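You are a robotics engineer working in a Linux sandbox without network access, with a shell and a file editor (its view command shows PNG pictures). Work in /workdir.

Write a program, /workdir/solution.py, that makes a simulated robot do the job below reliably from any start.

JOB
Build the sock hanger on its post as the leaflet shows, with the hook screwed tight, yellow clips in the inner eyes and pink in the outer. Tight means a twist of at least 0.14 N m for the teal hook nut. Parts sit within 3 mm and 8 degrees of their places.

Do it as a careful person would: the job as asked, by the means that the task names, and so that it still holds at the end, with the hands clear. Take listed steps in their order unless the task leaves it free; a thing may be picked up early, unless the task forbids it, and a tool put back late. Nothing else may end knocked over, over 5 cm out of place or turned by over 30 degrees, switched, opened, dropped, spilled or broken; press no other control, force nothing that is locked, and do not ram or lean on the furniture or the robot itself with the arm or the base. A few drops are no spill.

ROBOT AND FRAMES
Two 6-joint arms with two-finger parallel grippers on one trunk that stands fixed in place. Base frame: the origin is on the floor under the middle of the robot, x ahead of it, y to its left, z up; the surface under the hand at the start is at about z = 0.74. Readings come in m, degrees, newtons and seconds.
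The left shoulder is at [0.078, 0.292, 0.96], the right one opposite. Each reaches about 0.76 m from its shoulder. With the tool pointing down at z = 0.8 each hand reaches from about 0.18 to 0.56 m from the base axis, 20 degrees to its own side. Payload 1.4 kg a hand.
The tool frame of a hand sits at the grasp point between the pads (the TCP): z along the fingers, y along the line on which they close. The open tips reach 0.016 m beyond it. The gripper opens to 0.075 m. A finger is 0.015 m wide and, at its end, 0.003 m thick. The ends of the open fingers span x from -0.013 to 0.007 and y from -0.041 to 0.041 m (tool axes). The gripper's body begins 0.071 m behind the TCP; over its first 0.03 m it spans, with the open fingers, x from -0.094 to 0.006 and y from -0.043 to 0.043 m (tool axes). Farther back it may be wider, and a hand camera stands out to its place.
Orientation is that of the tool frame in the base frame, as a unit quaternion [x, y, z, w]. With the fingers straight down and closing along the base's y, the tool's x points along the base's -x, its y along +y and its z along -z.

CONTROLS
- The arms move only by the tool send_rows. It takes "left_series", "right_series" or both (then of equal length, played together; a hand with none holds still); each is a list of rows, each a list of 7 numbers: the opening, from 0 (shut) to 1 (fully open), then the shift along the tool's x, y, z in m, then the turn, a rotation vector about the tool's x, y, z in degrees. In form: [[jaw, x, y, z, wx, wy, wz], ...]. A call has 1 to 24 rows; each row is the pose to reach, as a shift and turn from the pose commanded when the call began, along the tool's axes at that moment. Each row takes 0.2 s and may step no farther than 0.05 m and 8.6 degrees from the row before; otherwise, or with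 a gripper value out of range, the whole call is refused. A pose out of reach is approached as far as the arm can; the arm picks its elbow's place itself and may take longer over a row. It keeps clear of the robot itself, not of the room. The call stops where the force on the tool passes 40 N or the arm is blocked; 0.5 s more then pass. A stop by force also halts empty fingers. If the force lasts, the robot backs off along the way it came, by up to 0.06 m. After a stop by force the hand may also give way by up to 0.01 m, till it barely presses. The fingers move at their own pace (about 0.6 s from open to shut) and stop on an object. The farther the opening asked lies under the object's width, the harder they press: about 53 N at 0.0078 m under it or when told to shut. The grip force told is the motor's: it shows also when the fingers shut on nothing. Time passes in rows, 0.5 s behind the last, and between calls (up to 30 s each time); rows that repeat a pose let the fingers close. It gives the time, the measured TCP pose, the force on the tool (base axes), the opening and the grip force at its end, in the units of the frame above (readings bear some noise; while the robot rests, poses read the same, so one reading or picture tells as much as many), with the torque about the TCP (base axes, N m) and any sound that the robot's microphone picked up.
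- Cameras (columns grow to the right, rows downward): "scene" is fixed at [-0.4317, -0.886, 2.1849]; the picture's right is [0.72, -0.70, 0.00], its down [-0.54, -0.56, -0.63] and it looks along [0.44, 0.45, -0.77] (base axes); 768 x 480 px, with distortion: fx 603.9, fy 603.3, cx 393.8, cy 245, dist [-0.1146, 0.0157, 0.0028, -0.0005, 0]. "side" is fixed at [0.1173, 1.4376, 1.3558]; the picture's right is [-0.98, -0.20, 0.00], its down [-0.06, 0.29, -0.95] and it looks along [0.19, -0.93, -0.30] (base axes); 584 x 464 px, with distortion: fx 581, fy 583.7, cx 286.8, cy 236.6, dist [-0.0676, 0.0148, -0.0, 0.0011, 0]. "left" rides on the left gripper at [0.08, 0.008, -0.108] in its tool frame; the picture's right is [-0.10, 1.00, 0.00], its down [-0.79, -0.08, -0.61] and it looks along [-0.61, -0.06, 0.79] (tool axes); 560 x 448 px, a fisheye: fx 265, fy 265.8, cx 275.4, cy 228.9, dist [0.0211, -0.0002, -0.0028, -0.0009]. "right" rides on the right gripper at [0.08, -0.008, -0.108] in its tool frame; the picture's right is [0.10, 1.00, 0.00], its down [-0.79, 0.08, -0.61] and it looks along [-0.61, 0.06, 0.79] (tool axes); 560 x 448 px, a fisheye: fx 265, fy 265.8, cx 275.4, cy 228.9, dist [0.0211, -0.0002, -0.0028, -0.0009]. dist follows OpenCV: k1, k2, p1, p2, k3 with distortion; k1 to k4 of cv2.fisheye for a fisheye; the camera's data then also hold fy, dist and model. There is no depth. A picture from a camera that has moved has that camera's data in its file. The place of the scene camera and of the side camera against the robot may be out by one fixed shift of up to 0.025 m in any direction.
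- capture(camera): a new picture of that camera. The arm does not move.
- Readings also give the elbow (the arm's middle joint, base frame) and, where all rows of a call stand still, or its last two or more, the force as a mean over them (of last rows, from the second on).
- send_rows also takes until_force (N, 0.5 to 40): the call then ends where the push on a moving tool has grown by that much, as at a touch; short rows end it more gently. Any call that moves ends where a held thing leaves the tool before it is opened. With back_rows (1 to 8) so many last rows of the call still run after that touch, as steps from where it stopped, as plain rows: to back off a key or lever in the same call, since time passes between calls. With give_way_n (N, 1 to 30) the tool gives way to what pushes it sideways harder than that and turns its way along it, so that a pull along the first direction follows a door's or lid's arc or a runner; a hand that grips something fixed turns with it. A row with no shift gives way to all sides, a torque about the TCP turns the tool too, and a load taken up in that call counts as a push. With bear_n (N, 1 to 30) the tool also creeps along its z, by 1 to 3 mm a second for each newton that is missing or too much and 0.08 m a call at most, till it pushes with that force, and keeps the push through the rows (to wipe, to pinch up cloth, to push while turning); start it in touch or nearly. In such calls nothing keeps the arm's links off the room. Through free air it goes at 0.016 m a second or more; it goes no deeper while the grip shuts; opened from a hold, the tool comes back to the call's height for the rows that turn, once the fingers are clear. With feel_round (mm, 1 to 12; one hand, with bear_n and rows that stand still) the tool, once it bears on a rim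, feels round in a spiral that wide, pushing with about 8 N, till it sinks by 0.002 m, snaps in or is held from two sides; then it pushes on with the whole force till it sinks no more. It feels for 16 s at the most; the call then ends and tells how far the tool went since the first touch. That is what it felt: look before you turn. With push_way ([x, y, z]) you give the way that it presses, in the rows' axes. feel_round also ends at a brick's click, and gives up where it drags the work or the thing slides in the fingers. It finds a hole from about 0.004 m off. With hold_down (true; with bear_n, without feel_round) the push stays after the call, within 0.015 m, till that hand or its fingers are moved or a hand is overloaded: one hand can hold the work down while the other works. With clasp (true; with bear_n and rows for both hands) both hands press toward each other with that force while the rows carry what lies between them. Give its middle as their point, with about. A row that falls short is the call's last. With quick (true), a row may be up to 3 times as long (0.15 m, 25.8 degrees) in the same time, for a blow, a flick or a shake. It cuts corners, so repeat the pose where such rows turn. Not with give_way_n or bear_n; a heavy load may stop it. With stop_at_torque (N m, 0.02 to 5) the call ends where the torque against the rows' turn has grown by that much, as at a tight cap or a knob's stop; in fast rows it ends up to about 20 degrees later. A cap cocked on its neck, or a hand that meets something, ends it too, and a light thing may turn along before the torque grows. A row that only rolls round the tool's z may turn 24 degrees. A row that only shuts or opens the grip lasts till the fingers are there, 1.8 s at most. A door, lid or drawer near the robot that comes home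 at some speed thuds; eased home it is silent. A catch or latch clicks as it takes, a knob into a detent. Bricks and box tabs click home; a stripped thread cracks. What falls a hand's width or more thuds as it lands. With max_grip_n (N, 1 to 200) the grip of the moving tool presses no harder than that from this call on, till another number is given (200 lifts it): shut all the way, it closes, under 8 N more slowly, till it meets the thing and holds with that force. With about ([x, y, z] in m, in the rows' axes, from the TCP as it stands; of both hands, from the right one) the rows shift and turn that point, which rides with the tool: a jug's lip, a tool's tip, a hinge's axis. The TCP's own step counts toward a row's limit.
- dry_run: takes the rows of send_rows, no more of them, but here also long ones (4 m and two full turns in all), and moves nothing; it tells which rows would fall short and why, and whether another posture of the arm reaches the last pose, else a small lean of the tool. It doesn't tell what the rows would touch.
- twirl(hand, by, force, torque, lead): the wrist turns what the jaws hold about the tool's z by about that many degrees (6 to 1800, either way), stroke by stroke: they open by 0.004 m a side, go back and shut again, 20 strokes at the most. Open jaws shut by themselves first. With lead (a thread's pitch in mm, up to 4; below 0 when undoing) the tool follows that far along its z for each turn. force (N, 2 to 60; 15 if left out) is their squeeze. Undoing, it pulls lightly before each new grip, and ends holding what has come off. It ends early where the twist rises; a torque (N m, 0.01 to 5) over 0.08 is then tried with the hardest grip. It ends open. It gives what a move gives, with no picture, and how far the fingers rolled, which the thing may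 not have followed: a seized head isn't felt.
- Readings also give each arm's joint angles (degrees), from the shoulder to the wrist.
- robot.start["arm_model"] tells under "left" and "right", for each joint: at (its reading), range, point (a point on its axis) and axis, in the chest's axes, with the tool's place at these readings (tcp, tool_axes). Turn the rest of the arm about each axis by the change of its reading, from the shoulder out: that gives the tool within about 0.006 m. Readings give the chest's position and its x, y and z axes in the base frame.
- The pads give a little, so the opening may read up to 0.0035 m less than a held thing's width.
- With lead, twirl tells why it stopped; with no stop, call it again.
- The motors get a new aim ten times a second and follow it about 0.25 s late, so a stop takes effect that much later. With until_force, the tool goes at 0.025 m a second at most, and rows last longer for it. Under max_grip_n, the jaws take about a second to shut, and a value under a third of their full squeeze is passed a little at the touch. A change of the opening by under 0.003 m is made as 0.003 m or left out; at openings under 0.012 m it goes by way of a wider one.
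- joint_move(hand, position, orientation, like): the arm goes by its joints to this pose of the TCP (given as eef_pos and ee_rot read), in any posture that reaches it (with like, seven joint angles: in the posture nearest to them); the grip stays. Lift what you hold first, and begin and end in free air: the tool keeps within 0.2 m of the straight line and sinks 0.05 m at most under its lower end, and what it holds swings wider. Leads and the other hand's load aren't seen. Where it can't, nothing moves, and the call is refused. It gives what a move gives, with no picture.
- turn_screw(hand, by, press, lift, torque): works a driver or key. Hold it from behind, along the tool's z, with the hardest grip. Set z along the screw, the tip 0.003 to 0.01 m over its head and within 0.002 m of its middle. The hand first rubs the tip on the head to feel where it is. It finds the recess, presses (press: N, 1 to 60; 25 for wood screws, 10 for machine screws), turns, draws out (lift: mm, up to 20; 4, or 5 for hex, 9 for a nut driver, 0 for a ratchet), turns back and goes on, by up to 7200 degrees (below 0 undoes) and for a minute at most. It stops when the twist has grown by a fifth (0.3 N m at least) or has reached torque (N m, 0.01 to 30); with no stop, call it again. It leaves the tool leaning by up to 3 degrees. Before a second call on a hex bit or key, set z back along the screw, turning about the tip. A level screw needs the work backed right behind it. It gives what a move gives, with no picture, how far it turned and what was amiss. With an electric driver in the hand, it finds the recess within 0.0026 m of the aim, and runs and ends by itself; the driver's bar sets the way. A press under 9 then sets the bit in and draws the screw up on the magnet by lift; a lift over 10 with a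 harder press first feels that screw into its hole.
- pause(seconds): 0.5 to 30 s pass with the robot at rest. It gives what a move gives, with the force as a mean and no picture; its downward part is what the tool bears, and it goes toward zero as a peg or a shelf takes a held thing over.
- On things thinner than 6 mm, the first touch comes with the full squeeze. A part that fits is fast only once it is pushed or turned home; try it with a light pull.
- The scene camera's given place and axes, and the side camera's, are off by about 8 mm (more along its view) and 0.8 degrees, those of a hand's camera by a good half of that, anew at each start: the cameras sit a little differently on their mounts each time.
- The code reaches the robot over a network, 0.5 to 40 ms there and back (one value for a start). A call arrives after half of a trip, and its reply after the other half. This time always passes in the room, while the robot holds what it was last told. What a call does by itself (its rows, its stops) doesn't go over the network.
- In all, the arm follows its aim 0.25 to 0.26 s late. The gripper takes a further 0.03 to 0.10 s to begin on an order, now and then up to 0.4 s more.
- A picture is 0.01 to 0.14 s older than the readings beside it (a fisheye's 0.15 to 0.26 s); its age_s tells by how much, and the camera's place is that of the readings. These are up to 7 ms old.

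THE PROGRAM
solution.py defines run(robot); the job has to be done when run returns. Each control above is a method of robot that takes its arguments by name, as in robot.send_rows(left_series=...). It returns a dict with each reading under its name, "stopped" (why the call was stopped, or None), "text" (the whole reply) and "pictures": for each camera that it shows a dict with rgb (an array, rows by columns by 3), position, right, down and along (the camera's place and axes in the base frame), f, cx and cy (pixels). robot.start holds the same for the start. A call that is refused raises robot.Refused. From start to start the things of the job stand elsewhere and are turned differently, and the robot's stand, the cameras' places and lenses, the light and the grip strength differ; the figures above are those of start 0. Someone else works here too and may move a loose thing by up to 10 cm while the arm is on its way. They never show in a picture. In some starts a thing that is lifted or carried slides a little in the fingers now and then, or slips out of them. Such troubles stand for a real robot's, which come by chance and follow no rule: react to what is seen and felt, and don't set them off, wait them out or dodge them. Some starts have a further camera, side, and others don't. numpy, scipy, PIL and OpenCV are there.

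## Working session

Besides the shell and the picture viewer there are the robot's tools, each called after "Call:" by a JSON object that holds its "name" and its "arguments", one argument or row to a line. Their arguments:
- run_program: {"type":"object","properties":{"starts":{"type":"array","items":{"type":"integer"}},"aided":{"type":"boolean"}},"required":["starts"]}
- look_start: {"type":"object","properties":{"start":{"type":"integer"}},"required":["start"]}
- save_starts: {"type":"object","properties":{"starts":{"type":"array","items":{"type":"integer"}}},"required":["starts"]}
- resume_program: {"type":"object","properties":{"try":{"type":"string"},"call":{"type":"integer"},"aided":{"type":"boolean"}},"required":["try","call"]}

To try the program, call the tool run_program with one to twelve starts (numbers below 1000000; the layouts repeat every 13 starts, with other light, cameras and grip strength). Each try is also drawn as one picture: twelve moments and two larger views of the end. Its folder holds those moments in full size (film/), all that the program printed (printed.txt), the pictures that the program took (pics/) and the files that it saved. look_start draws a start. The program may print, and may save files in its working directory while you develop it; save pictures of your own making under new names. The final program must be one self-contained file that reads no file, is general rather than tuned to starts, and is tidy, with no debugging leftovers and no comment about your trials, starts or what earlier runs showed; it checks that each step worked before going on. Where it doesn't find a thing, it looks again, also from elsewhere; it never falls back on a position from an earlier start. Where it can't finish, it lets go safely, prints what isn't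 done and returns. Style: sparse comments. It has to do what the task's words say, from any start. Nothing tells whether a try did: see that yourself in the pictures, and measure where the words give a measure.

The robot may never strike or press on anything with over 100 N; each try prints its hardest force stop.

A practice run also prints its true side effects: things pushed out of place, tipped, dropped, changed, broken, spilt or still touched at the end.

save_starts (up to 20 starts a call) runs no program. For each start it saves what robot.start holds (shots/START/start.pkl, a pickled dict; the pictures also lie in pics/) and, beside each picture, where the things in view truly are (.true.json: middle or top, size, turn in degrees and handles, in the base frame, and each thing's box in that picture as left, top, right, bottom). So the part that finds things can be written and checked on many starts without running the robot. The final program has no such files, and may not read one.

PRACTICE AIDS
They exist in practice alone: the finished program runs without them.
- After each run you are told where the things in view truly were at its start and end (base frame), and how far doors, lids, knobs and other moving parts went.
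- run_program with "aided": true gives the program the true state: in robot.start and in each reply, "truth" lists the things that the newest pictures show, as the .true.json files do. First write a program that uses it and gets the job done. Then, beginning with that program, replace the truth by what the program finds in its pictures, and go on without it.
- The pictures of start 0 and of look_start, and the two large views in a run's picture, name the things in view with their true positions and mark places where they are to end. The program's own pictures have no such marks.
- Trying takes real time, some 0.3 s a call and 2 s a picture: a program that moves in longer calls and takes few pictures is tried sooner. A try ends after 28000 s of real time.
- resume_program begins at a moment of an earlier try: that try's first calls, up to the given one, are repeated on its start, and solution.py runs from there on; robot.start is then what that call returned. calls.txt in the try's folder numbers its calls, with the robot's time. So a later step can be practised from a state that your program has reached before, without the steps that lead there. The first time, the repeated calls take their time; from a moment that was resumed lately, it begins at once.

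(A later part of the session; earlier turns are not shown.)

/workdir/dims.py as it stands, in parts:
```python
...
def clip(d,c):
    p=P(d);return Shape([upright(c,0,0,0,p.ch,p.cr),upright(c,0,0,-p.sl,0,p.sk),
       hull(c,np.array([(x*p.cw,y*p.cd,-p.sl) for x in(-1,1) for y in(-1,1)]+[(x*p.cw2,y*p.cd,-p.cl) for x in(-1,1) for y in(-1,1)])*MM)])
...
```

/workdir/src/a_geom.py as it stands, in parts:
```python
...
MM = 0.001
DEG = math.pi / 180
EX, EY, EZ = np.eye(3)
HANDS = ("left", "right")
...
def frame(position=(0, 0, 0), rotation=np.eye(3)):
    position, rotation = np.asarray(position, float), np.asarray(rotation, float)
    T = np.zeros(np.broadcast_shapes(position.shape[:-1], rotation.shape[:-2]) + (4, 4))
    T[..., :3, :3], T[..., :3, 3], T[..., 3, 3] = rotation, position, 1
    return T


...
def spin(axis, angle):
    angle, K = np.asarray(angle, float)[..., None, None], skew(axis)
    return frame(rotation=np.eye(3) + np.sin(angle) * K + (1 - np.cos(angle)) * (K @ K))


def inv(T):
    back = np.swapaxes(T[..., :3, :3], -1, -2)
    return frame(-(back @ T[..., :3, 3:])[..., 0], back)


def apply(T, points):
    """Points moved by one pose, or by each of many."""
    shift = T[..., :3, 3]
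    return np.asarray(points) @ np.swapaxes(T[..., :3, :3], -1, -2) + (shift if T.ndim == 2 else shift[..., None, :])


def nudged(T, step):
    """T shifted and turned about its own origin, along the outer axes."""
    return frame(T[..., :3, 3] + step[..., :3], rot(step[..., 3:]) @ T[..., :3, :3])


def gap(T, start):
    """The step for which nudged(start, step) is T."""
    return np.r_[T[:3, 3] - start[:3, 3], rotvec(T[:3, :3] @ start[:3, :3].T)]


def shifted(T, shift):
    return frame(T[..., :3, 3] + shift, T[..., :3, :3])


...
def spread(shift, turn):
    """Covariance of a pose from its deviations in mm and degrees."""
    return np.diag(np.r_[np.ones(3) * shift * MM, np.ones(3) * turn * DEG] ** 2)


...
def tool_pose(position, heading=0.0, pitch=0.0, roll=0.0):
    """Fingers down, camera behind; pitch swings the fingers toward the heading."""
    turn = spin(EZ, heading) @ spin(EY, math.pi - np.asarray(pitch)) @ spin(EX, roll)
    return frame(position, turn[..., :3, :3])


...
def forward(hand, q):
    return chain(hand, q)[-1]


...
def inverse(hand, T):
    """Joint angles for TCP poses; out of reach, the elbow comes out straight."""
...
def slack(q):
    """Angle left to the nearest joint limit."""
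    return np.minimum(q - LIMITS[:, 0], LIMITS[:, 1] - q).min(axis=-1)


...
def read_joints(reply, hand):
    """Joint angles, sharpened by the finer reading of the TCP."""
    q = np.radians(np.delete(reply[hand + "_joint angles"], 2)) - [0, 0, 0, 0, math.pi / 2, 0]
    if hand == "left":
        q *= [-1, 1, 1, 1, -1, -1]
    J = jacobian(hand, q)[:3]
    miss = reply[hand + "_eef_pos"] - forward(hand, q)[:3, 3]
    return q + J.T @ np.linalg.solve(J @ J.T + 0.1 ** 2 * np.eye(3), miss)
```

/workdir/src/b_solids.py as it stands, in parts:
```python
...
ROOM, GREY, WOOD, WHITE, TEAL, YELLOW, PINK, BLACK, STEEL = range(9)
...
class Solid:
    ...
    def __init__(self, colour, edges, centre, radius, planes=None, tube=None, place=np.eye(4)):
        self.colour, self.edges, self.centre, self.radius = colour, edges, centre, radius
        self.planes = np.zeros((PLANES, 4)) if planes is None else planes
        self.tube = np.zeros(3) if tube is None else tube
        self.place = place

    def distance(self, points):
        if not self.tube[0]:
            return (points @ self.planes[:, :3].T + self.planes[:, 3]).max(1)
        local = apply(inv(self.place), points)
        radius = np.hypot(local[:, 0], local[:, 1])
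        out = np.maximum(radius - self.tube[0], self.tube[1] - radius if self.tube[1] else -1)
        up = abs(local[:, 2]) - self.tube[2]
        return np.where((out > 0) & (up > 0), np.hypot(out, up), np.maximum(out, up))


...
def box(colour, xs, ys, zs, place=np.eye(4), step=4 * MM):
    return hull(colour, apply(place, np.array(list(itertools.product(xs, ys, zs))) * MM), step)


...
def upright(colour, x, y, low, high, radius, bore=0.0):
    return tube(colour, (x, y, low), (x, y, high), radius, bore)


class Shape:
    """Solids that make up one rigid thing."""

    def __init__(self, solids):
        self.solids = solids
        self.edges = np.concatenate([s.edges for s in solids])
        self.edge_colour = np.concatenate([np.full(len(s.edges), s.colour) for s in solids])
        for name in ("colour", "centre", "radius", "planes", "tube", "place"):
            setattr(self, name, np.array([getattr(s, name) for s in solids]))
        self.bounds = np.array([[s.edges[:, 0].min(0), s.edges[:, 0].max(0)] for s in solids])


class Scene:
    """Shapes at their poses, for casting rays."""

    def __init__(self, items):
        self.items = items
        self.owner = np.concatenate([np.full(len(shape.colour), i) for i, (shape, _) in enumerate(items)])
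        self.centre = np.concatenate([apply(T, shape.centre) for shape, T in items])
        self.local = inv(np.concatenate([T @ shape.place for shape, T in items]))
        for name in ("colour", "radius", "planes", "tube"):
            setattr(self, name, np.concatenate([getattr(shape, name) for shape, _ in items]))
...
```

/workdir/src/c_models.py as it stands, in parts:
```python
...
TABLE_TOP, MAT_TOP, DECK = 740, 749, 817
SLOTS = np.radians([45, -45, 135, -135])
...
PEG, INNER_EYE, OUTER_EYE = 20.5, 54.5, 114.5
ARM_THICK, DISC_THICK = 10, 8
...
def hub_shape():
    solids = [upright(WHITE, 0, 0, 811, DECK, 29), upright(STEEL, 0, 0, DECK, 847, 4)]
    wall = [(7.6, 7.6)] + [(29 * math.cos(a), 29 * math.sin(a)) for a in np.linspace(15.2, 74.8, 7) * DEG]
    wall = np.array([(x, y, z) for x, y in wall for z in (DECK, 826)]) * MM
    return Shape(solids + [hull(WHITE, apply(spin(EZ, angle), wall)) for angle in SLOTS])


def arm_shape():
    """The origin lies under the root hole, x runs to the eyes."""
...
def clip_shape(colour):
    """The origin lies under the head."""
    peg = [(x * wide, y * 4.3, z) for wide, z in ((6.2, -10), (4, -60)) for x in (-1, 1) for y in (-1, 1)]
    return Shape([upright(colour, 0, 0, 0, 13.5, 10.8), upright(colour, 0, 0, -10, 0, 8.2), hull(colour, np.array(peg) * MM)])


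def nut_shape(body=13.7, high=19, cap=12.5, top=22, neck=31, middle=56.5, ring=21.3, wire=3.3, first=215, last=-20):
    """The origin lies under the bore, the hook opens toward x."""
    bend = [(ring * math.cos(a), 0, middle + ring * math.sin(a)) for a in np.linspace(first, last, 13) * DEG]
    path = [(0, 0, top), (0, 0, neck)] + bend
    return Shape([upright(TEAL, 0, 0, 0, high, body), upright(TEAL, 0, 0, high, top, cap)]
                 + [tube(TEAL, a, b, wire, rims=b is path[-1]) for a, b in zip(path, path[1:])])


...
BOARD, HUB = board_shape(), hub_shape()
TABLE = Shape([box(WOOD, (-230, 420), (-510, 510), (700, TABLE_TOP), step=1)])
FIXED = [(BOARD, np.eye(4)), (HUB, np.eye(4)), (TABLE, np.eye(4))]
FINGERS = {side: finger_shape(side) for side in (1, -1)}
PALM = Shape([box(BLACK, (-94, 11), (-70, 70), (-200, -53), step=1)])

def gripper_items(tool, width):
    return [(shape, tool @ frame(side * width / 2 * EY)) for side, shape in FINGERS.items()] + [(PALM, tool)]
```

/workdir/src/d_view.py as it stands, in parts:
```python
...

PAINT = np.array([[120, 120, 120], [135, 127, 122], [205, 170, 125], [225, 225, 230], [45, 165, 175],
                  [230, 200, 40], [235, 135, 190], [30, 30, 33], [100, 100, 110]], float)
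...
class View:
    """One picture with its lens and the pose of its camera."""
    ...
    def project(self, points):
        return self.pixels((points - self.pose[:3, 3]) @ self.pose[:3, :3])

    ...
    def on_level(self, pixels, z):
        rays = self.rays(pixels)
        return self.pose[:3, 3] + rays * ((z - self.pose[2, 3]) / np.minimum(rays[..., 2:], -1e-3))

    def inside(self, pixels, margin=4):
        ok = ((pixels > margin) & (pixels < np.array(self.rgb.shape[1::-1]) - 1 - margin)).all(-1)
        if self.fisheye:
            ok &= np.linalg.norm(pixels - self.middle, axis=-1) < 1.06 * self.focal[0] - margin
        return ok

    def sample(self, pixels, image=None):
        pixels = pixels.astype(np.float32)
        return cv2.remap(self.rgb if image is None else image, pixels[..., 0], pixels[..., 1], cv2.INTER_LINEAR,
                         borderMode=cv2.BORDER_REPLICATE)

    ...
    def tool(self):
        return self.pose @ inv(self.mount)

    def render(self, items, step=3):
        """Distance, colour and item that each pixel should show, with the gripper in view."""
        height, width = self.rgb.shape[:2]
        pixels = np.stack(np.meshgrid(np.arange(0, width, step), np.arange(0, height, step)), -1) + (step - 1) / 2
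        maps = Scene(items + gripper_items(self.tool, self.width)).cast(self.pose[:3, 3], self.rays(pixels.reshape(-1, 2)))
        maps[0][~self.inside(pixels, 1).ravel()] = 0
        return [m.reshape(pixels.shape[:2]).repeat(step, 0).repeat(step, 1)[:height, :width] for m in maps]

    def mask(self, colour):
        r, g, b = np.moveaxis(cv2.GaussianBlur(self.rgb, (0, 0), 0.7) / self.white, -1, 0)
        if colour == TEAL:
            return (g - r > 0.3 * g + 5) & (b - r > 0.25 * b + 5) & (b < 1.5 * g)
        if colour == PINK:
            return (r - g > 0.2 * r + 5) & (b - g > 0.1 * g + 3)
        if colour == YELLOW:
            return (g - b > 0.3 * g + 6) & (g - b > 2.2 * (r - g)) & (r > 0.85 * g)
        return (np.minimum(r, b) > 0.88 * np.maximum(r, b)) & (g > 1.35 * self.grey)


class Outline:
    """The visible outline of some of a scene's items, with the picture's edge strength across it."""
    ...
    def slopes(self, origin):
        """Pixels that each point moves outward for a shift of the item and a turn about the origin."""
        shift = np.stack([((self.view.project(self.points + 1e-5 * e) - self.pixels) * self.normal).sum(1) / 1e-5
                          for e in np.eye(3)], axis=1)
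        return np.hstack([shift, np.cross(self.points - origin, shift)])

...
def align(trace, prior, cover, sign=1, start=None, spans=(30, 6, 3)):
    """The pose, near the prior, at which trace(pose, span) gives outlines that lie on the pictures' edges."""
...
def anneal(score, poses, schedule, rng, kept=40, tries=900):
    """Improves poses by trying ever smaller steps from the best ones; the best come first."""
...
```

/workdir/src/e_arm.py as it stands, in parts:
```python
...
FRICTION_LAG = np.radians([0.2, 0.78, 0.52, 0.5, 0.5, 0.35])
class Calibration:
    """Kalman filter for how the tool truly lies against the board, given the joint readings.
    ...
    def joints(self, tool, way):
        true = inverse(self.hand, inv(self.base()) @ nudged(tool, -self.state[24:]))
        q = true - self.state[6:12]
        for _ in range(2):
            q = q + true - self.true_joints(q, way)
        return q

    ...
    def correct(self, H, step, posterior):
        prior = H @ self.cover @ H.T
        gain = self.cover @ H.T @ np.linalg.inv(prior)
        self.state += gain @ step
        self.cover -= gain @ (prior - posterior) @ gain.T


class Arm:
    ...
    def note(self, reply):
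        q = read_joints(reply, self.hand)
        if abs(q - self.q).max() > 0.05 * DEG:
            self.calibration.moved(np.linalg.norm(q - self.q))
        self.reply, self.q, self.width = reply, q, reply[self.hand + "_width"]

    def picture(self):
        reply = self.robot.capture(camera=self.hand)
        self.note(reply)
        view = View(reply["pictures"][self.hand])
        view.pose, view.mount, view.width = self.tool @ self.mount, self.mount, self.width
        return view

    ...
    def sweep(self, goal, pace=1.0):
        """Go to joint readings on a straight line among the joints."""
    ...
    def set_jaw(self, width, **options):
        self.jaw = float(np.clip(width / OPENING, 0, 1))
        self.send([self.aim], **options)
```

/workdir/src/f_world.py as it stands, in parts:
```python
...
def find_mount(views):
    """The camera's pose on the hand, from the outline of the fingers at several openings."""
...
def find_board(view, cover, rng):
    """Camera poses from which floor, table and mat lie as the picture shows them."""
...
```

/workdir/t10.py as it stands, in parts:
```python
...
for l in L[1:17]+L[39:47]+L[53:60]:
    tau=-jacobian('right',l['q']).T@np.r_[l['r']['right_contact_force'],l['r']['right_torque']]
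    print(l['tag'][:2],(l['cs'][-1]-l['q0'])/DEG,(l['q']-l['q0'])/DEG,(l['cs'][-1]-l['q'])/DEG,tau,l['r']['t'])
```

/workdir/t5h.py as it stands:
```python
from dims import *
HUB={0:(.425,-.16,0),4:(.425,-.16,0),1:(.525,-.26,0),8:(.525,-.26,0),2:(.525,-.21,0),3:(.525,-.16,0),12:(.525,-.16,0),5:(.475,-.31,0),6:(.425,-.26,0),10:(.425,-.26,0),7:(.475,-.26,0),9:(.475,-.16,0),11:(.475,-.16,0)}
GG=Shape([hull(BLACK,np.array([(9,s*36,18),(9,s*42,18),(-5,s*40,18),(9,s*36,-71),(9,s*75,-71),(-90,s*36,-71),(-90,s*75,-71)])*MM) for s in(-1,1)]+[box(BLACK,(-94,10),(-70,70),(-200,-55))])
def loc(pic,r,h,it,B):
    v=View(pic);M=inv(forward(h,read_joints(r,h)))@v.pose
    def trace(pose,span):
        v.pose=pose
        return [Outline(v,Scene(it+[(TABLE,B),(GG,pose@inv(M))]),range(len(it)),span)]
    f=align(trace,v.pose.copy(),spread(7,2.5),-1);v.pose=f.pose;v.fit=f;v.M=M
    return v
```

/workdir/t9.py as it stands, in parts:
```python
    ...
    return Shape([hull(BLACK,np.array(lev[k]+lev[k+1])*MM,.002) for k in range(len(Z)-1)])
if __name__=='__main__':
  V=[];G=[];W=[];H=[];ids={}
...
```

View /workdir/v/a.png

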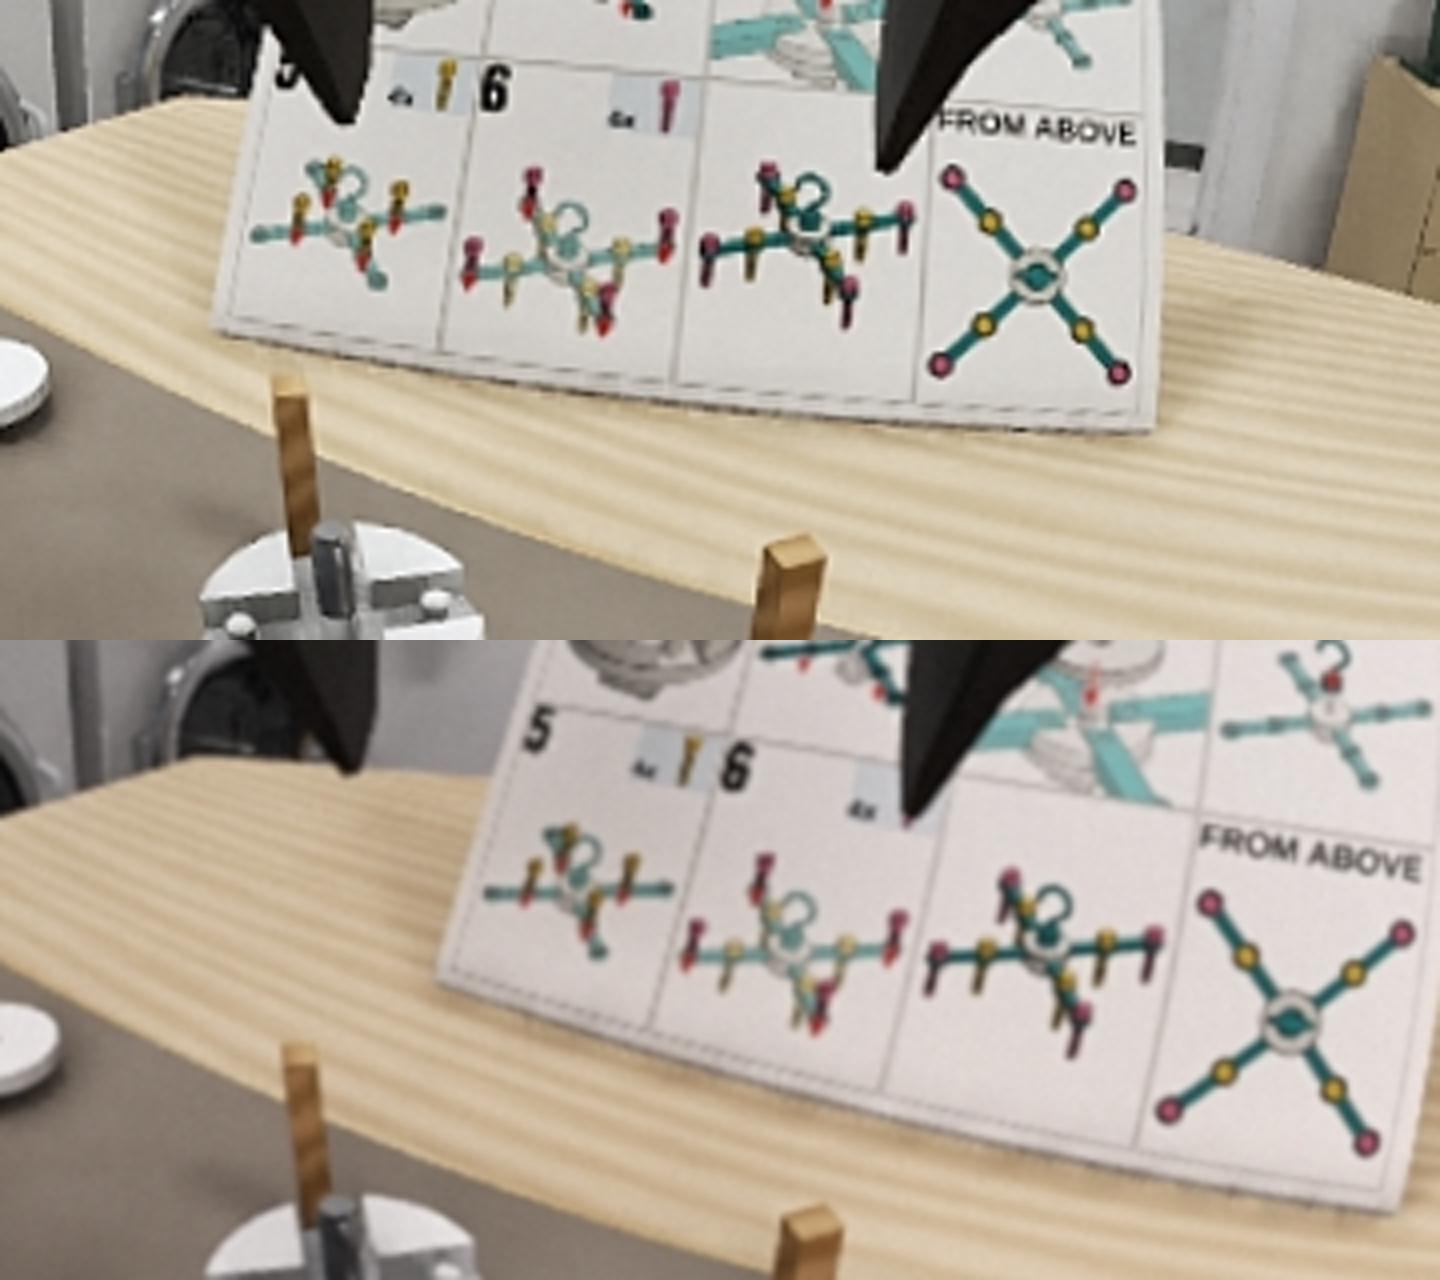

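```bash
cd /workdir; python3 - <<'E'
s=open('src/d_view.py').read()
s=s.replace("PAINT = np.array([[120, 120, 120], [135, 127, 122], [205, 170, 125],","PAINT = np.array([[120, 120, 120], [135, 127, 116], [205, 170, 125],")
s=s.replace("return (np.minimum(r, b) > 0.88 * np.maximum(r, b)) & (g > 1.35 * self.grey)","return (b > 0.93 * r) & (b < 1.15 * g) & (r > 0.9 * g) & (g > 1.25 * self.grey)")
open('src/d_view.py','w').write(s)
s=open('src/b_solids.py').read()
s=s.replace('''        self.bounds = np.array([[s.edges[:, 0].min(0), s.edges[:, 0].max(0)] for s in solids])
''','''        self.bounds = np.array([[s.edges[:, 0].min(0), s.edges[:, 0].max(0)] for s in solids])
        self.low, self.high = self.bounds[:, 0].min(0), self.bounds[:, 1].max(0)

    def distance(self, points, far=15 * MM):
        """Signed distance of points from the shape, up to a limit."""
        result = np.full(len(points), far)
        near = within(points, self.low - far, self.high + far)
        for solid, (low, high) in zip(self.solids, self.bounds) if len(near) else ():
            close = near[within(points[near], low - far, high + far)]
            result[close] = np.minimum(result[close], solid.distance(points[close]))
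        return result
''')
s=s.replace('''class Shape:''','''def within(points, low, high):
    found = np.nonzero((points[:, 1] > low[1]) & (points[:, 1] < high[1]))[0]
    rest = points[found]
    return found[(rest[:, 0] > low[0]) & (rest[:, 0] < high[0]) & (rest[:, 2] > low[2]) & (rest[:, 2] < high[2])]


def thinned(points, count):
    """So many of the points, spread as evenly as they can be."""
    chosen, room = [0], np.full(len(points), np.inf)
    while len(chosen) < count:
        room = np.minimum(room, np.linalg.norm(points - points[chosen[-1]], axis=1))
        chosen.append(room.argmax())
    return points[chosen]


class Shape:''')
s=s.replace('''        self.place = place

    def distance''','''        self.place, self.back = place, inv(place)

    def distance''').replace("local = apply(inv(self.place), points)","local = apply(self.back, points)")
open('src/b_solids.py','w').write(s)
s=open('src/c_models.py').read()
s=s.replace('''    wall = [(7.6''','''    solids += [upright(WHITE, PEG * math.cos(angle), PEG * math.sin(angle), DECK, 824, 2.7) for angle in SLOTS]
    wall = [(7.6''')
s=s.replace("TABLE = Shape([box(WOOD, (-230, 420), (-510, 510), (700, TABLE_TOP), step=1)])","TABLE = Shape([box(WOOD, (-225, 420), (-515, 515), (700, TABLE_TOP), step=20 * MM)])")
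s=s.replace("(-200, -53), step=1)","(-200, -53), step=20 * MM)")
s+='''

def resting(height, tilt=0, axis=EX):
    return frame(height * MM * EZ) @ spin(axis, tilt * DEG)


class Kind:
    """A sort of loose part: its shape, the ways it can lie, and points inside it and on it."""

    def __init__(self, name, count, shape, rests):
        self.name, self.count, self.shape, self.rests = name, count, shape, np.array(rests)
        self.colour = shape.colour[0]
        cloud = np.random.default_rng(0).uniform(shape.low, shape.high, (20000, 3))
        depth = -shape.distance(cloud)
        self.core, self.centre = thinned(cloud[depth > 1.2 * MM], 60), cloud[depth > 0].mean(0)
        edges = shape.edges[:, 0]
        self.skin = thinned(edges[shape.distance(edges) > -0.3 * MM], 220)


CLIP_RESTS = [resting(10.8, 83), resting(10.8, -83), resting(DECK - MAT_TOP)]
ARM = Kind("hanger arm", 4, arm_shape(), [resting(0), resting(10, 180), resting(13, 90), resting(13, -90)])
DISC = Kind("clamp disc", 1, Shape([upright(WHITE, 0, 0, 0, DISC_THICK, 28.5, 5)]), [resting(0)])
NUT = Kind("hook nut", 1, nut_shape(), [resting(15.5, 100), resting(15.5, -100), resting(0)])
CLIPS = [Kind(f"{name} clip", 4, clip_shape(colour), CLIP_RESTS) for name, colour in (("yellow", YELLOW), ("pink", PINK))]
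'''
open('src/c_models.py','w').write(s)
s=open('src/f_world.py').read()
s+='''

class Part:
    def __init__(self, kind, pose, cover):
        self.kind, self.pose, self.cover = kind, pose, cover
        self.fitted = False

    @property
    def item(self):
        return self.kind.shape, self.pose

    @property
    def centre(self):
        return apply(self.pose, self.kind.centre)


class World:
    """The parts that were found, in the board's frame."""

    def __init__(self):
        self.parts, self.rng = [], np.random.default_rng(0)

    def items(self, without=None):
        return FIXED + [part.item for part in self.parts if part is not without]

    def scene(self, view, first=(), without=None):
        return Scene(list(first) + self.items(without) + gripper_items(view.tool, view.width))

    def place_camera(self, view, prior, cover, held=None, **options):
        """Fits the camera's pose to the outline of the board and the hub."""
        hold = held and inv(view.pose) @ held.pose

        def trace(pose, span):
            view.pose = pose
            if held:
                held.pose = pose @ hold
            return [Outline(view, self.scene(view), [0, 1], span)]

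        return align(trace, prior, cover, -1, **options)

    def fit(self, kind, views, prior, cover, without=None, **options):
        """Fits a part's pose to its outline."""
        def trace(pose, span):
            return [Outline(view, self.scene(view, [(kind.shape, pose)], without), [0], span, 300) for view in views]

        return align(trace, prior, cover, **options)

    def evidence(self, view, colour, without=None):
        """Pixels of a colour that no known thing accounts for, with the depth of the known things."""
        depth, painted, _ = view.render(self.items(without))
        shown = view.mask(colour)
        spare = shown & ~cv2.dilate(np.uint8(painted == colour), np.ones((7, 7))).astype(bool) & (depth > 0)
        spare = cv2.morphologyEx(np.uint8(spare), cv2.MORPH_OPEN, np.ones((2, 2)))
        outside = cv2.distanceTransform(1 - spare, cv2.DIST_L2, 3)
        return spare, outside, np.float32(np.where(shown & (spare == 0), 0, np.minimum(depth, 9)))

    def guesses(self, kind, view, spare, count):
        """Poses that put some point of the part on a spare pixel."""
        rng = self.rng
        pixels = np.argwhere(spare)[:, ::-1]
        if len(pixels) < 10:
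            return np.zeros((0, 4, 4))
        poses = spin(EZ, rng.uniform(0, 2 * math.pi, count)) @ kind.rests[rng.integers(len(kind.rests), size=count)]
        poses[::8, :3, :3] = Rotation.random(len(poses[::8]), rng).as_matrix()
        anchors = np.einsum("nij,nj->ni", poses[:, :3, :3], kind.core[rng.integers(len(kind.core), size=count)])
        floor = rng.choice([TABLE_TOP, MAT_TOP, MAT_TOP, MAT_TOP, MAT_TOP + 9, MAT_TOP + 9, 785, DECK], count) * MM
        heights = floor + poses[:, 2, 3] + anchors[:, 2]
        poses[:, :3, 3] = view.on_level(pixels[rng.integers(len(pixels), size=count)], heights[:, None]) - anchors
        return poses[on_table(poses[:, :3, 3])]

    def search(self, kind, views, without=None):
        """The best fit of one more part of this kind to pictures from several sides, or None."""
        maps = [self.evidence(view, kind.colour, without) for view in views]

        def score(poses, blur):
            points = apply(poses, kind.core)
            total = -0.3 * len(views) * np.maximum(TABLE_TOP * MM - points[..., 2].min(1), 0) / (5 * MM)
            for view, (_, outside, depth) in zip(views, maps):
                pixels = view.project(points)
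                value = np.maximum(1 - view.sample(pixels, outside) / blur, -1)
                seen = np.linalg.norm(points - view.pose[:3, 3], axis=-1) < view.sample(pixels, depth) + 4 * MM
                total += (np.where(seen & view.inside(pixels), value, 0)).mean(1)
            return np.where(on_table(poses[:, :3, 3]), total, -9)

        poses = np.concatenate([self.guesses(kind, view, m[0], 5000 // len(views)) for view, m in zip(views, maps)])
        if len(poses) < 10:
            return None
        poses = poses[np.argsort(-score(poses, 5))[:400]]
        fits = []
        for _ in range(3):
            if len(poses) < 5:
                break
            seeds = poses[[alike(kind, pose, poses[0], 25 * MM) for pose in poses]]
            best, values = anneal(score, seeds, [(6, 10, 5), (4, 7, 3), (2.5, 4, 2), (1.5, 3, 1.5), (1, 1, 1)], self.rng, 20, 350)
            poses = poses[[not alike(kind, pose, poses[0], 25 * MM) for pose in poses]]
            if values[0] > 0.25:
                fit = self.fit(kind, views, best[0], spread(3, 6), without, spans=(9, 6, 3))
                fits.append((score(fit.pose[None], 1.5)[0] * fit.share, fit))
        value, fit = max(fits, key=lambda f: f[0], default=(0, None))
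        return fit if value > 0.2 and fit.share > 0.5 and fit.count > 25 else None


def on_table(points):
    return (points[:, 0] > -0.24) & (points[:, 0] < 0.26) & (abs(points[:, 1]) < 0.53)


def alike(kind, first, second, distance):
    return np.linalg.norm(apply(first - second, kind.core[:3]), axis=1).max() < distance
'''
open('src/f_world.py','w').write(s)
E
cat > solution.py <<'E'
import sys; sys.path.insert(0,'/workdir/src')
from f_world import *
import pickle,time
np.set_printoptions(precision=2,suppress=True,linewidth=170)
def look(W,a,wide=False,view=None):
    v=view or a.picture();c=a.calibration;v.mount=a.mount;v.pose=P=a.tool@a.mount
    H=c.slopes(a.q,a.way,P[:3,3]);S=H@c.cover@H.T;start=None
    if wide:
        best=find_board(v,S,W.rng)[0];fits=[]
        for k in range(6):
            fits.append(W.place_camera(v,shifted(best,[0,.035*[0,1,-1,2,-2,3][k],0]),spread(12,2.5)))
            if fits[-1].share>.65: break
        start=max(fits,key=lambda f:f.share).pose
    f=W.place_camera(v,P,S,start=start,spans=(6,3) if wide else (30,6,3))
    print(a.hand[0],'%.2f'%f.share,f.count,gap(f.pose@inv(a.mount),a.tool)/np.r_[[MM]*3,[DEG]*3])
    if f.share>.5: c.correct(H,gap(f.pose,P),f.cover)
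    v.pose=a.tool@a.mount;m=np.median(v.rgb[v.render(FIXED)[1]==GREY],0);v.white=np.float32(m/PAINT[GREY]/(m/PAINT[GREY]).mean());v.grey=m.mean()
    return v
def run(robot):
    W=World();A={h:Arm(robot,h) for h in HANDS};V=[]
    for h,y in (('right',-.36),('left',.08)):
        a=A[h];T=forward(h,a.q)
        if T[2,3]<.97: a.sweep(inverse(h,shifted(T,[-.02,0,.99-T[2,3]])))
        a.sweep(inverse(h,tool_pose([.36,y,.99],0,-5*DEG)));vs=[]
        for w in (75,40,12): a.set_jaw(w*MM);vs.append(a.picture())
        f=find_mount(vs);a.mount=f.pose;print('mount',f.share)
        a.calibration=Calibration(h,frame([.48,-.2,0]));a.calibration.cover[:6,:6]=spread((70,90,8),(1,1,5))
        V.append(look(W,a,True,vs[-1]))
        for p in ([(-40,-180,930,-50,10),(-40,-400,930,50,10),(-110,-290,900,0,15),(60,-290,930,0,-10),(-60,0,930,20,10)] if h=='right' else [(-70,220,900,40,10),(-70,380,900,-40,10),(20,330,920,0,5)]):
            T=tool_pose(np.array(p[:3])*MM,p[3]*DEG,p[4]*DEG);q=a.calibration.joints(T,a.way)
            if slack(q)<0: print('skip',p);continue
            a.sweep(q);V.append(look(W,a))
        a.sweep(inverse(h,tool_pose([.25,np.sign(y)*.45,1.02],0,0)))
    for v in V: v.rgb=v.rgb.astype(np.uint8)
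    pickle.dump(dict(V=V,cal={h:A[h].calibration for h in HANDS},mount={h:A[h].mount for h in HANDS}),open('log.pkl','wb'))
E
python3 -c "
import sys,time;t=time.time();sys.path.insert(0,'src');import f_world;print(time.time()-t)"
```

```text
0.4779186248779297
```

Call:
{"name": "run_program", "arguments": {
  "starts": [1,2,3,4]
}}

```text
start 1: the program crashed; ended at 3 s after 3 calls; force stops 0; side effects: none; picture: runs/009_start1/film.png
truly, at the start (base frame, m): teal hanger arm middle [0.45, 0.11, 0.764], turned 0.0 degrees; yellow sock clip middle [0.414, -0.428, 0.794], turned 141.0 degrees; pink sock clip middle [0.43, -0.519, 0.794], turned -90.0 degrees; teal hanger arm middle [0.45, 0.053, 0.764], turned 0.0 degrees; yellow sock clip middle [0.43, -0.573, 0.794], turned -90.0 degrees; pink sock clip middle [0.43, -0.627, 0.794], turned -90.0 degrees; teal hanger arm middle [0.45, -0.004, 0.764], turned 0.0 degrees; yellow sock clip middle [0.54, -0.519, 0.794], turned -90.0 degrees; pink sock clip middle [0.54, -0.465, 0.794], turned -90.0 degrees; teal hanger arm middle [0.45, -0.061, 0.764], turned 0.0 degrees; yellow sock clip middle [0.566, -0.63, 0.757], turned -117.0 degrees; pink sock clip middle [0.54, -0.573, 0.794], turned -90.0 degrees; white clamp disc middle [0.59, -0.025, 0.761], turned -90.0 degrees; teal hook nut middle [0.388, 0.184, 0.753], turned -152.0 degrees; hanger hub middle [0.525, -0.26, 0.82], turned -90.0 degrees; brown work board middle [0.505, -0.26, 0.778], turned -90.0 degrees
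truly, at the end (base frame, m): teal hanger arm middle [0.45, 0.11, 0.764], turned 0.0 degrees; yellow sock clip middle [0.414, -0.428, 0.794], turned 141.0 degrees; pink sock clip middle [0.43, -0.519, 0.794], turned -90.0 degrees; teal hanger arm middle [0.45, 0.053, 0.764], turned 0.0 degrees; yellow sock clip middle [0.43, -0.573, 0.794], turned -90.0 degrees; pink sock clip middle [0.43, -0.627, 0.794], turned -90.0 degrees; teal hanger arm middle [0.45, -0.004, 0.764], turned 0.0 degrees; yellow sock clip middle [0.54, -0.519, 0.794], turned -90.0 degrees; pink sock clip middle [0.54, -0.465, 0.794], turned -90.0 degrees; teal hanger arm middle [0.45, -0.061, 0.764], turned 0.0 degrees; yellow sock clip middle [0.566, -0.63, 0.757], turned -117.0 degrees; pink sock clip middle [0.54, -0.573, 0.794], turned -90.0 degrees; white clamp disc middle [0.59, -0.025, 0.761], turned -90.0 degrees; teal hook nut middle [0.388, 0.184, 0.753], turned -152.0 degrees; hanger hub middle [0.525, -0.26, 0.82], turned -90.0 degrees; brown work board middle [0.505, -0.26, 0.778], turned -90.0 degrees
Traceback (most recent call last):
  File "solution.py", line 25, in run
    for w in (75,40,12): a.set_jaw(w*MM);vs.append(a.picture())
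                                                   ~~~~~~~~~^^
  File "/workdir/src/e_arm.py", line 89, in picture
    self.note(reply)
    ~~~~~~~~~^^^^^^^
  File "/workdir/src/e_arm.py", line 82, in note
    q = read_joints(reply, self.hand)
  File "/workdir/src/a_geom.py", line 161, in read_joints
    q = np.radians(np.delete(reply[hand + "_joint angles"], 2)) - [0, 0, 0, 0, math.pi / 2, 0]
                             ~~~~~^^^^^^^^^^^^^^^^^^^^^^^^
KeyError: 'right_joint angles'

start 2: the program crashed; ended at 2 s after 3 calls; force stops 0; side effects: none; picture: runs/009_start2/film.png
truly, at the start (base frame, m): teal hanger arm middle [0.45, 0.16, 0.764], turned 0.0 degrees; yellow sock clip middle [0.438, -0.308, 0.757], turned 117.0 degrees; pink sock clip middle [0.43, -0.469, 0.794], turned -90.0 degrees; teal hanger arm middle [0.45, 0.103, 0.764], turned 0.0 degrees; yellow sock clip middle [0.407, -0.511, 0.757], turned 28.0 degrees; pink sock clip middle [0.43, -0.577, 0.794], turned -90.0 degrees; teal hanger arm middle [0.45, 0.046, 0.764], turned 0.0 degrees; yellow sock clip middle [0.54, -0.469, 0.794], turned -90.0 degrees; pink sock clip middle [0.584, -0.417, 0.757], turned -55.0 degrees; teal hanger arm middle [0.45, -0.011, 0.764], turned 0.0 degrees; yellow sock clip middle [0.514, -0.576, 0.757], turned 134.0 degrees; pink sock clip middle [0.54, -0.523, 0.794], turned -90.0 degrees; white clamp disc middle [0.59, 0.025, 0.761], turned -90.0 degrees; teal hook nut middle [0.628, 0.137, 0.762], turned -60.0 degrees; hanger hub middle [0.525, -0.21, 0.82], turned -90.0 degrees; brown work board middle [0.505, -0.21, 0.778], turned -90.0 degrees
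truly, at the end (base frame, m): teal hanger arm middle [0.45, 0.16, 0.764], turned 0.0 degrees; yellow sock clip middle [0.438, -0.308, 0.757], turned 117.0 degrees; pink sock clip middle [0.43, -0.469, 0.794], turned -90.0 degrees; teal hanger arm middle [0.45, 0.103, 0.764], turned 0.0 degrees; yellow sock clip middle [0.407, -0.511, 0.757], turned 28.0 degrees; pink sock clip middle [0.43, -0.577, 0.794], turned -90.0 degrees; teal hanger arm middle [0.45, 0.046, 0.764], turned 0.0 degrees; yellow sock clip middle [0.54, -0.469, 0.794], turned -90.0 degrees; pink sock clip middle [0.584, -0.417, 0.757], turned -55.0 degrees; teal hanger arm middle [0.45, -0.011, 0.764], turned 0.0 degrees; yellow sock clip middle [0.514, -0.576, 0.757], turned 134.0 degrees; pink sock clip middle [0.54, -0.523, 0.794], turned -90.0 degrees; white clamp disc middle [0.59, 0.025, 0.761], turned -90.0 degrees; teal hook nut middle [0.628, 0.137, 0.762], turned -60.0 degrees; hanger hub middle [0.525, -0.21, 0.82], turned -90.0 degrees; brown work board middle [0.505, -0.21, 0.778], turned -90.0 degrees
Traceback (most recent call last):
  File "solution.py", line 25, in run
    for w in (75,40,12): a.set_jaw(w*MM);vs.append(a.picture())
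                                                   ~~~~~~~~~^^
  File "/workdir/src/e_arm.py", line 89, in picture
    self.note(reply)
    ~~~~~~~~~^^^^^^^
  File "/workdir/src/e_arm.py", line 82, in note
    q = read_joints(reply, self.hand)
  File "/workdir/src/a_geom.py", line 161, in read_joints
    q = np.radians(np.delete(reply[hand + "_joint angles"], 2)) - [0, 0, 0, 0, math.pi / 2, 0]
                             ~~~~~^^^^^^^^^^^^^^^^^^^^^^^^
KeyError: 'right_joint angles'

start 3: the program crashed; ended at 2 s after 3 calls; force stops 0; side effects: none; picture: runs/009_start3/film.png
truly, at the start (base frame, m): teal hanger arm middle [0.45, 0.21, 0.764], turned 0.0 degrees; yellow sock clip middle [0.451, -0.363, 0.757], turned 149.0 degrees; pink sock clip middle [0.43, -0.419, 0.794], turned -90.0 degrees; teal hanger arm middle [0.45, 0.153, 0.764], turned 0.0 degrees; yellow sock clip middle [0.43, -0.473, 0.794], turned -90.0 degrees; pink sock clip middle [0.455, -0.523, 0.757], turned 167.0 degrees; teal hanger arm middle [0.45, 0.096, 0.764], turned 0.0 degrees; yellow sock clip middle [0.54, -0.419, 0.794], turned -90.0 degrees; pink sock clip middle [0.564, -0.342, 0.757], turned -15.0 degrees; teal hanger arm middle [0.45, 0.039, 0.764], turned 0.0 degrees; yellow sock clip middle [0.54, -0.527, 0.794], turned -90.0 degrees; pink sock clip middle [0.54, -0.473, 0.794], turned -90.0 degrees; white clamp disc middle [0.59, 0.075, 0.761], turned -90.0 degrees; teal hook nut middle [0.628, 0.169, 0.759], turned -55.0 degrees; hanger hub middle [0.525, -0.16, 0.82], turned -90.0 degrees; brown work board middle [0.505, -0.16, 0.778], turned -90.0 degrees
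truly, at the end (base frame, m): teal hanger arm middle [0.45, 0.21, 0.764], turned 0.0 degrees; yellow sock clip middle [0.451, -0.363, 0.757], turned 149.0 degrees; pink sock clip middle [0.43, -0.419, 0.794], turned -90.0 degrees; teal hanger arm middle [0.45, 0.153, 0.764], turned 0.0 degrees; yellow sock clip middle [0.43, -0.473, 0.794], turned -90.0 degrees; pink sock clip middle [0.455, -0.523, 0.757], turned 167.0 degrees; teal hanger arm middle [0.45, 0.096, 0.764], turned 0.0 degrees; yellow sock clip middle [0.54, -0.419, 0.794], turned -90.0 degrees; pink sock clip middle [0.564, -0.342, 0.757], turned -15.0 degrees; teal hanger arm middle [0.45, 0.039, 0.764], turned 0.0 degrees; yellow sock clip middle [0.54, -0.527, 0.794], turned -90.0 degrees; pink sock clip middle [0.54, -0.473, 0.794], turned -90.0 degrees; white clamp disc middle [0.59, 0.075, 0.761], turned -90.0 degrees; teal hook nut middle [0.628, 0.169, 0.759], turned -55.0 degrees; hanger hub middle [0.525, -0.16, 0.82], turned -90.0 degrees; brown work board middle [0.505, -0.16, 0.778], turned -90.0 degrees
Traceback (most recent call last):
  File "solution.py", line 25, in run
    for w in (75,40,12): a.set_jaw(w*MM);vs.append(a.picture())
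                                                   ~~~~~~~~~^^
  File "/workdir/src/e_arm.py", line 89, in picture
    self.note(reply)
    ~~~~~~~~~^^^^^^^
  File "/workdir/src/e_arm.py", line 82, in note
    q = read_joints(reply, self.hand)
  File "/workdir/src/a_geom.py", line 161, in read_joints
    q = np.radians(np.delete(reply[hand + "_joint angles"], 2)) - [0, 0, 0, 0, math.pi / 2, 0]
                             ~~~~~^^^^^^^^^^^^^^^^^^^^^^^^
KeyError: 'right_joint angles'

start 4: the program crashed; ended at 4 s after 4 calls; force stops 0; side effects: none; picture: runs/009_start4/film.png
truly, at the start (base frame, m): teal hanger arm middle [0.35, 0.21, 0.764], turned 0.0 degrees; yellow sock clip middle [0.33, -0.365, 0.794], turned -90.0 degrees; pink sock clip middle [0.359, -0.417, 0.757], turned 88.0 degrees; teal hanger arm middle [0.35, 0.153, 0.764], turned 0.0 degrees; yellow sock clip middle [0.33, -0.473, 0.794], turned -90.0 degrees; pink sock clip middle [0.33, -0.527, 0.794], turned -90.0 degrees; teal hanger arm middle [0.35, 0.096, 0.764], turned 0.0 degrees; yellow sock clip middle [0.457, -0.423, 0.792], turned -101.0 degrees; pink sock clip middle [0.47, -0.357, 0.757], turned -59.0 degrees; teal hanger arm middle [0.35, 0.039, 0.764], turned 0.0 degrees; yellow sock clip middle [0.44, -0.527, 0.794], turned -90.0 degrees; pink sock clip middle [0.476, -0.473, 0.757], turned 162.0 degrees; white clamp disc middle [0.49, 0.075, 0.761], turned -90.0 degrees; teal hook nut middle [0.567, 0.117, 0.755], turned 102.0 degrees; hanger hub middle [0.425, -0.16, 0.82], turned -90.0 degrees; brown work board middle [0.405, -0.16, 0.778], turned -90.0 degrees
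truly, at the end (base frame, m): teal hanger arm middle [0.35, 0.21, 0.764], turned 0.0 degrees; yellow sock clip middle [0.33, -0.365, 0.794], turned -90.0 degrees; pink sock clip middle [0.359, -0.417, 0.757], turned 88.0 degrees; teal hanger arm middle [0.35, 0.153, 0.764], turned 0.0 degrees; yellow sock clip middle [0.33, -0.473, 0.794], turned -90.0 degrees; pink sock clip middle [0.33, -0.527, 0.794], turned -90.0 degrees; teal hanger arm middle [0.35, 0.096, 0.764], turned 0.0 degrees; yellow sock clip middle [0.457, -0.423, 0.792], turned -101.0 degrees; pink sock clip middle [0.47, -0.357, 0.757], turned -59.0 degrees; teal hanger arm middle [0.35, 0.039, 0.764], turned 0.0 degrees; yellow sock clip middle [0.44, -0.527, 0.794], turned -90.0 degrees; pink sock clip middle [0.476, -0.473, 0.757], turned 162.0 degrees; white clamp disc middle [0.49, 0.075, 0.761], turned -90.0 degrees; teal hook nut middle [0.567, 0.117, 0.755], turned 102.0 degrees; hanger hub middle [0.425, -0.16, 0.82], turned -90.0 degrees; brown work board middle [0.405, -0.16, 0.778], turned -90.0 degrees
Traceback (most recent call last):
  File "solution.py", line 25, in run
    for w in (75,40,12): a.set_jaw(w*MM);vs.append(a.picture())
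                                                   ~~~~~~~~~^^
  File "/workdir/src/e_arm.py", line 89, in picture
    self.note(reply)
    ~~~~~~~~~^^^^^^^
  File "/workdir/src/e_arm.py", line 82, in note
    q = read_joints(reply, self.hand)
  File "/workdir/src/a_geom.py", line 161, in read_joints
    q = np.radians(np.delete(reply[hand + "_joint angles"], 2)) - [0, 0, 0, 0, math.pi / 2, 0]
                             ~~~~~^^^^^^^^^^^^^^^^^^^^^^^^
KeyError: 'right_joint angles'
```

```bash
cd /workdir
python3 - <<'E'
s=open('src/e_arm.py').read()
s=s.replace('''        reply = self.robot.capture(camera=self.hand)
        self.note(reply)
        view = View(reply["pictures"][self.hand])
''','''        view = View(self.robot.capture(camera=self.hand)["pictures"][self.hand])
''')
open('src/e_arm.py','w').write(s)
E
cat > mock.py <<'E'
"""Own crude stand-in for the robot: kinematics with errors, flat rendering, attach/drop. For catching code errors only."""
import sys,os,pickle,time,runpy;sys.path.insert(0,'/workdir/src')
from e_arm import *
from t5h import HUB as HUBS
class Refused(Exception): pass
def kinds(): return {k.name:k for k in [ARM,DISC,NUT]+CLIPS}
def nominal():
    P=[['hanger arm',frame(np.array([-135,199+57*k,759])*MM)] for k in range(4)]+[['clamp disc',frame(np.array([65,235,757])*MM)],['hook nut',frame([.05,.39,.749])@spin(EZ,1.)@NUT.rests[0]]]
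    return P+[[CLIPS[(i+k)%2].name,frame(np.array([x,y,DECK])*MM)@spin(EZ,math.pi/2)] for i,x in enumerate(RACKS) for k,y in enumerate(RACK_HOLES)]
class Mock:
    Refused=Refused
    def __init__(s,n,parts=None):
        s.rng=r=np.random.default_rng(n);st=pickle.load(open(f'/workdir/shots/{n%13}/start.pkl','rb'));s.pic0=st['pictures'];s.B=frame(HUBS[n%13]);s.t=0;s.calls=0
        f=f'/workdir/layouts/{n%13}.pkl';K=kinds()
        s.parts=[[K[a],T] for a,T in (parts or (pickle.load(open(f,'rb')) if os.path.exists(f) else nominal()))]
        s.q={h:read_joints(st,h) for h in HANDS};s.cmd={h:forward(h,s.q[h]) for h in HANDS};s.w={h:.075 for h in HANDS};s.held={h:None for h in HANDS}
        s.off={h:r.normal(0,2*DEG,6)*[.5,.5,1,1,1,1] for h in HANDS};s.M0={h:inv(s.cmd[h])@View(st['pictures'][h]).pose for h in HANDS}
        s.M={h:nudged(s.M0[h],r.multivariate_normal(np.zeros(6),spread(3,.25))) for h in HANDS};s.worst=0
        s.start=s.reply();s.start['pictures']={h:s.shot(h) for h in HANDS}
    def tool(s,h): return inv(s.B)@forward(h,s.q[h]+s.off[h])
    def reply(s,stopped=None):
        d=dict(t=s.t,stopped=stopped,text='')
        for h in HANDS:
            q=s.q[h]*([-1,1,1,1,-1,-1] if h=='left' else 1)+[0,0,0,0,math.pi/2,0];T=forward(h,s.q[h])
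            d.update({h+'_joint angles':np.insert(q/DEG,2,0).round(1),h+'_eef_pos':T[:3,3].round(4),h+'_width':s.w[h],h+'_contact_force':[0,0,0],h+'_mean force':[0,0,0],h+'_torque':[0,0,0],h+'_grip_force':50*(s.held[h] is not None)})
        return d
    def shot(s,h):
        p=dict(s.pic0[h]);v=View(p);v.mount=s.M[h];v.width=s.w[h];v.pose=s.tool(h)@v.mount
        d,c,_=v.render(FIXED+[(k.shape,T) for k,T in s.parts],STEP)
        p['rgb']=np.clip(cv2.GaussianBlur(PAINT[c]*(d>0)[...,None],(0,0),.6*STEP)+s.rng.normal(0,1.5,c.shape+(3,)),0,255).astype(np.uint8)
        C=forward(h,s.q[h])@s.M0[h];p.update(position=C[:3,3],right=C[:3,0],down=C[:3,1],along=C[:3,2]);return p
    def capture(s,camera): s.calls+=1;return dict(pictures={camera:s.shot(camera)})
    def pause(s,seconds): s.t+=seconds;return s.reply()
    def gap(s,pts,skip): return min([sh.distance(apply(inv(T),pts)).min() for sh,T in FIXED+[(p[0].shape,p[1]) for p in s.parts if p is not skip]])
    def jaws(s,h,w):
        T=s.tool(h)
        if s.held[h] is not None and w>s.w[h]+.002:
            p=s.held[h][0];s.held[h]=None
            for _ in range(400):
                if s.gap(apply(shifted(p[1],-.0005*EZ),p[0].skin),p)<-.0004: break
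                p[1]=shifted(p[1],-.0005*EZ)
        if s.held[h] is None:
            for p in s.parts:
                e=apply(inv(T)@p[1],p[0].shape.edges[:,0]);e=e[(e[:,2]<.016)&(e[:,2]>-.05)&(e[:,0]<.007)&(e[:,0]>-.020+e[:,2])&(abs(e[:,1])<s.w[h]/2+.001)]
                if len(e) and np.ptp(e[:,1])>w:
                    p[1]=shifted(p[1],-T[:3,1]*(e[:,1].max()+e[:,1].min())/2);s.held[h]=(p,inv(T)@p[1]);w=np.ptp(e[:,1]);break
            s.w[h]=w
    def send_rows(s,left_series=None,right_series=None,**kw):
        h,rows=('left',left_series) if left_series else ('right',right_series);s.calls+=1
        if not 0<len(rows)<=24: raise Refused('rows')
        T0=last=s.cmd[h];stopped=None
        for r in rows:
            T=T0@frame(r[1:4],rot(np.radians(r[4:])));g=gap(T,last);last=T
            if np.linalg.norm(g[:3])>.05 or np.linalg.norm(g[3:])>8.6*DEG: raise Refused('step')
        for r in rows:
            T=T0@frame(r[1:4],rot(np.radians(r[4:])));c=inverse(h,T);s.t+=.2
            if slack(c)<-2.5*DEG: print('MOCK limit',h,(c/DEG).round())
            q0=s.q[h];lag=FRICTION_LAG+s.rng.normal(0,.06*DEG,6);s.q[h]=np.clip(q0,c-lag,c+lag);s.cmd[h]=T;s.jaws(h,r[0]*.075)
            tool=s.tool(h);p=s.held[h] and s.held[h][0]
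            if p: p[1]=tool@s.held[h][1]
            pts=np.concatenate([apply(F,sh.edges[::3,0]) for sh,F in gripper_items(tool,s.w[h])[:2]]+([apply(p[1],p[0].skin)] if p else []))
            d=s.gap(pts,p)
            if d<-.0012: print('MOCK hit %.1f'%(d/MM),h,(tool[:3,3]/MM).round(),p and p[0].name);s.worst=min(s.worst,d)
        s.t+=.5;return s.reply(stopped)
STEP=1
if __name__=='__main__':
    os.makedirs('/tmp/mock',exist_ok=True);os.chdir('/tmp/mock');t=time.time();m=Mock(int(sys.argv[1]))
    runpy.run_path(sys.argv[2] if len(sys.argv)>2 else '/workdir/solution.py')['run'](m)
    print('mock: sim %.0f s, %d calls, real %.0f s'%(m.t,m.calls,time.time()-t))
E
python3 mock.py 4
```

```text
mount 1.0
r 0.92 689 [ 68.21 -45.9   14.59  -1.31  -3.65  -3.83]
r 0.96 346 [ 4.38  1.68  1.98  0.27 -0.75  0.42]
r 0.94 413 [-0.11 -1.04  0.09 -0.02 -0.07 -0.02]
r 0.92 514 [ 0.65  0.39 -0.11 -0.03 -0.   -0.01]
skip (60, -290, 930, 0, -10)
r 0.86 543 [ 0.5   1.14  0.62  0.13 -0.13 -0.1 ]
MOCK limit left [-29.  23.  70.  90.   1. -29.]
MOCK limit left [-30.  29.  63.  92.   2. -30.]
MOCK limit left [-31.  36.  56.  93.   3. -31.]
MOCK limit left [-32.  38.  53.  94.   3. -32.]
MOCK limit left [-32.  38.  53.  94.   3. -32.]
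MOCK limit left [-32.  38.  53.  94.   3. -32.]
MOCK limit left [-32.  38.  53.  94.   3. -32.]
mount 0.9976525821596244
l 0.92 637 [ 46.01 -29.77  -5.69   4.56   1.09  -1.1 ]
MOCK limit left [-32.  36.  56.  91.   2. -34.]
l 0.84 358 [ 0.76 -0.26  0.4  -0.22 -0.28  0.1 ]
l 0.89 497 [-1.15  0.86 -1.39  0.09 -0.09  0.4 ]
l 0.91 399 [ 0.11 -0.43  0.36 -0.04 -0.04  0.02]
mock: sim 33 s, 31 calls, real 12 s
```

```bash
cd /workdir; sed -i 's/tool_pose(\[.36,y,.99\],0,-5\*DEG)/tool_pose([.36,y,.97],0,5*DEG)/; s/(60,-290,930,0,-10)/(20,-290,930,0,10)/' solution.py; python3 mock.py 2 | grep -c MOCK
```

```text
0
```

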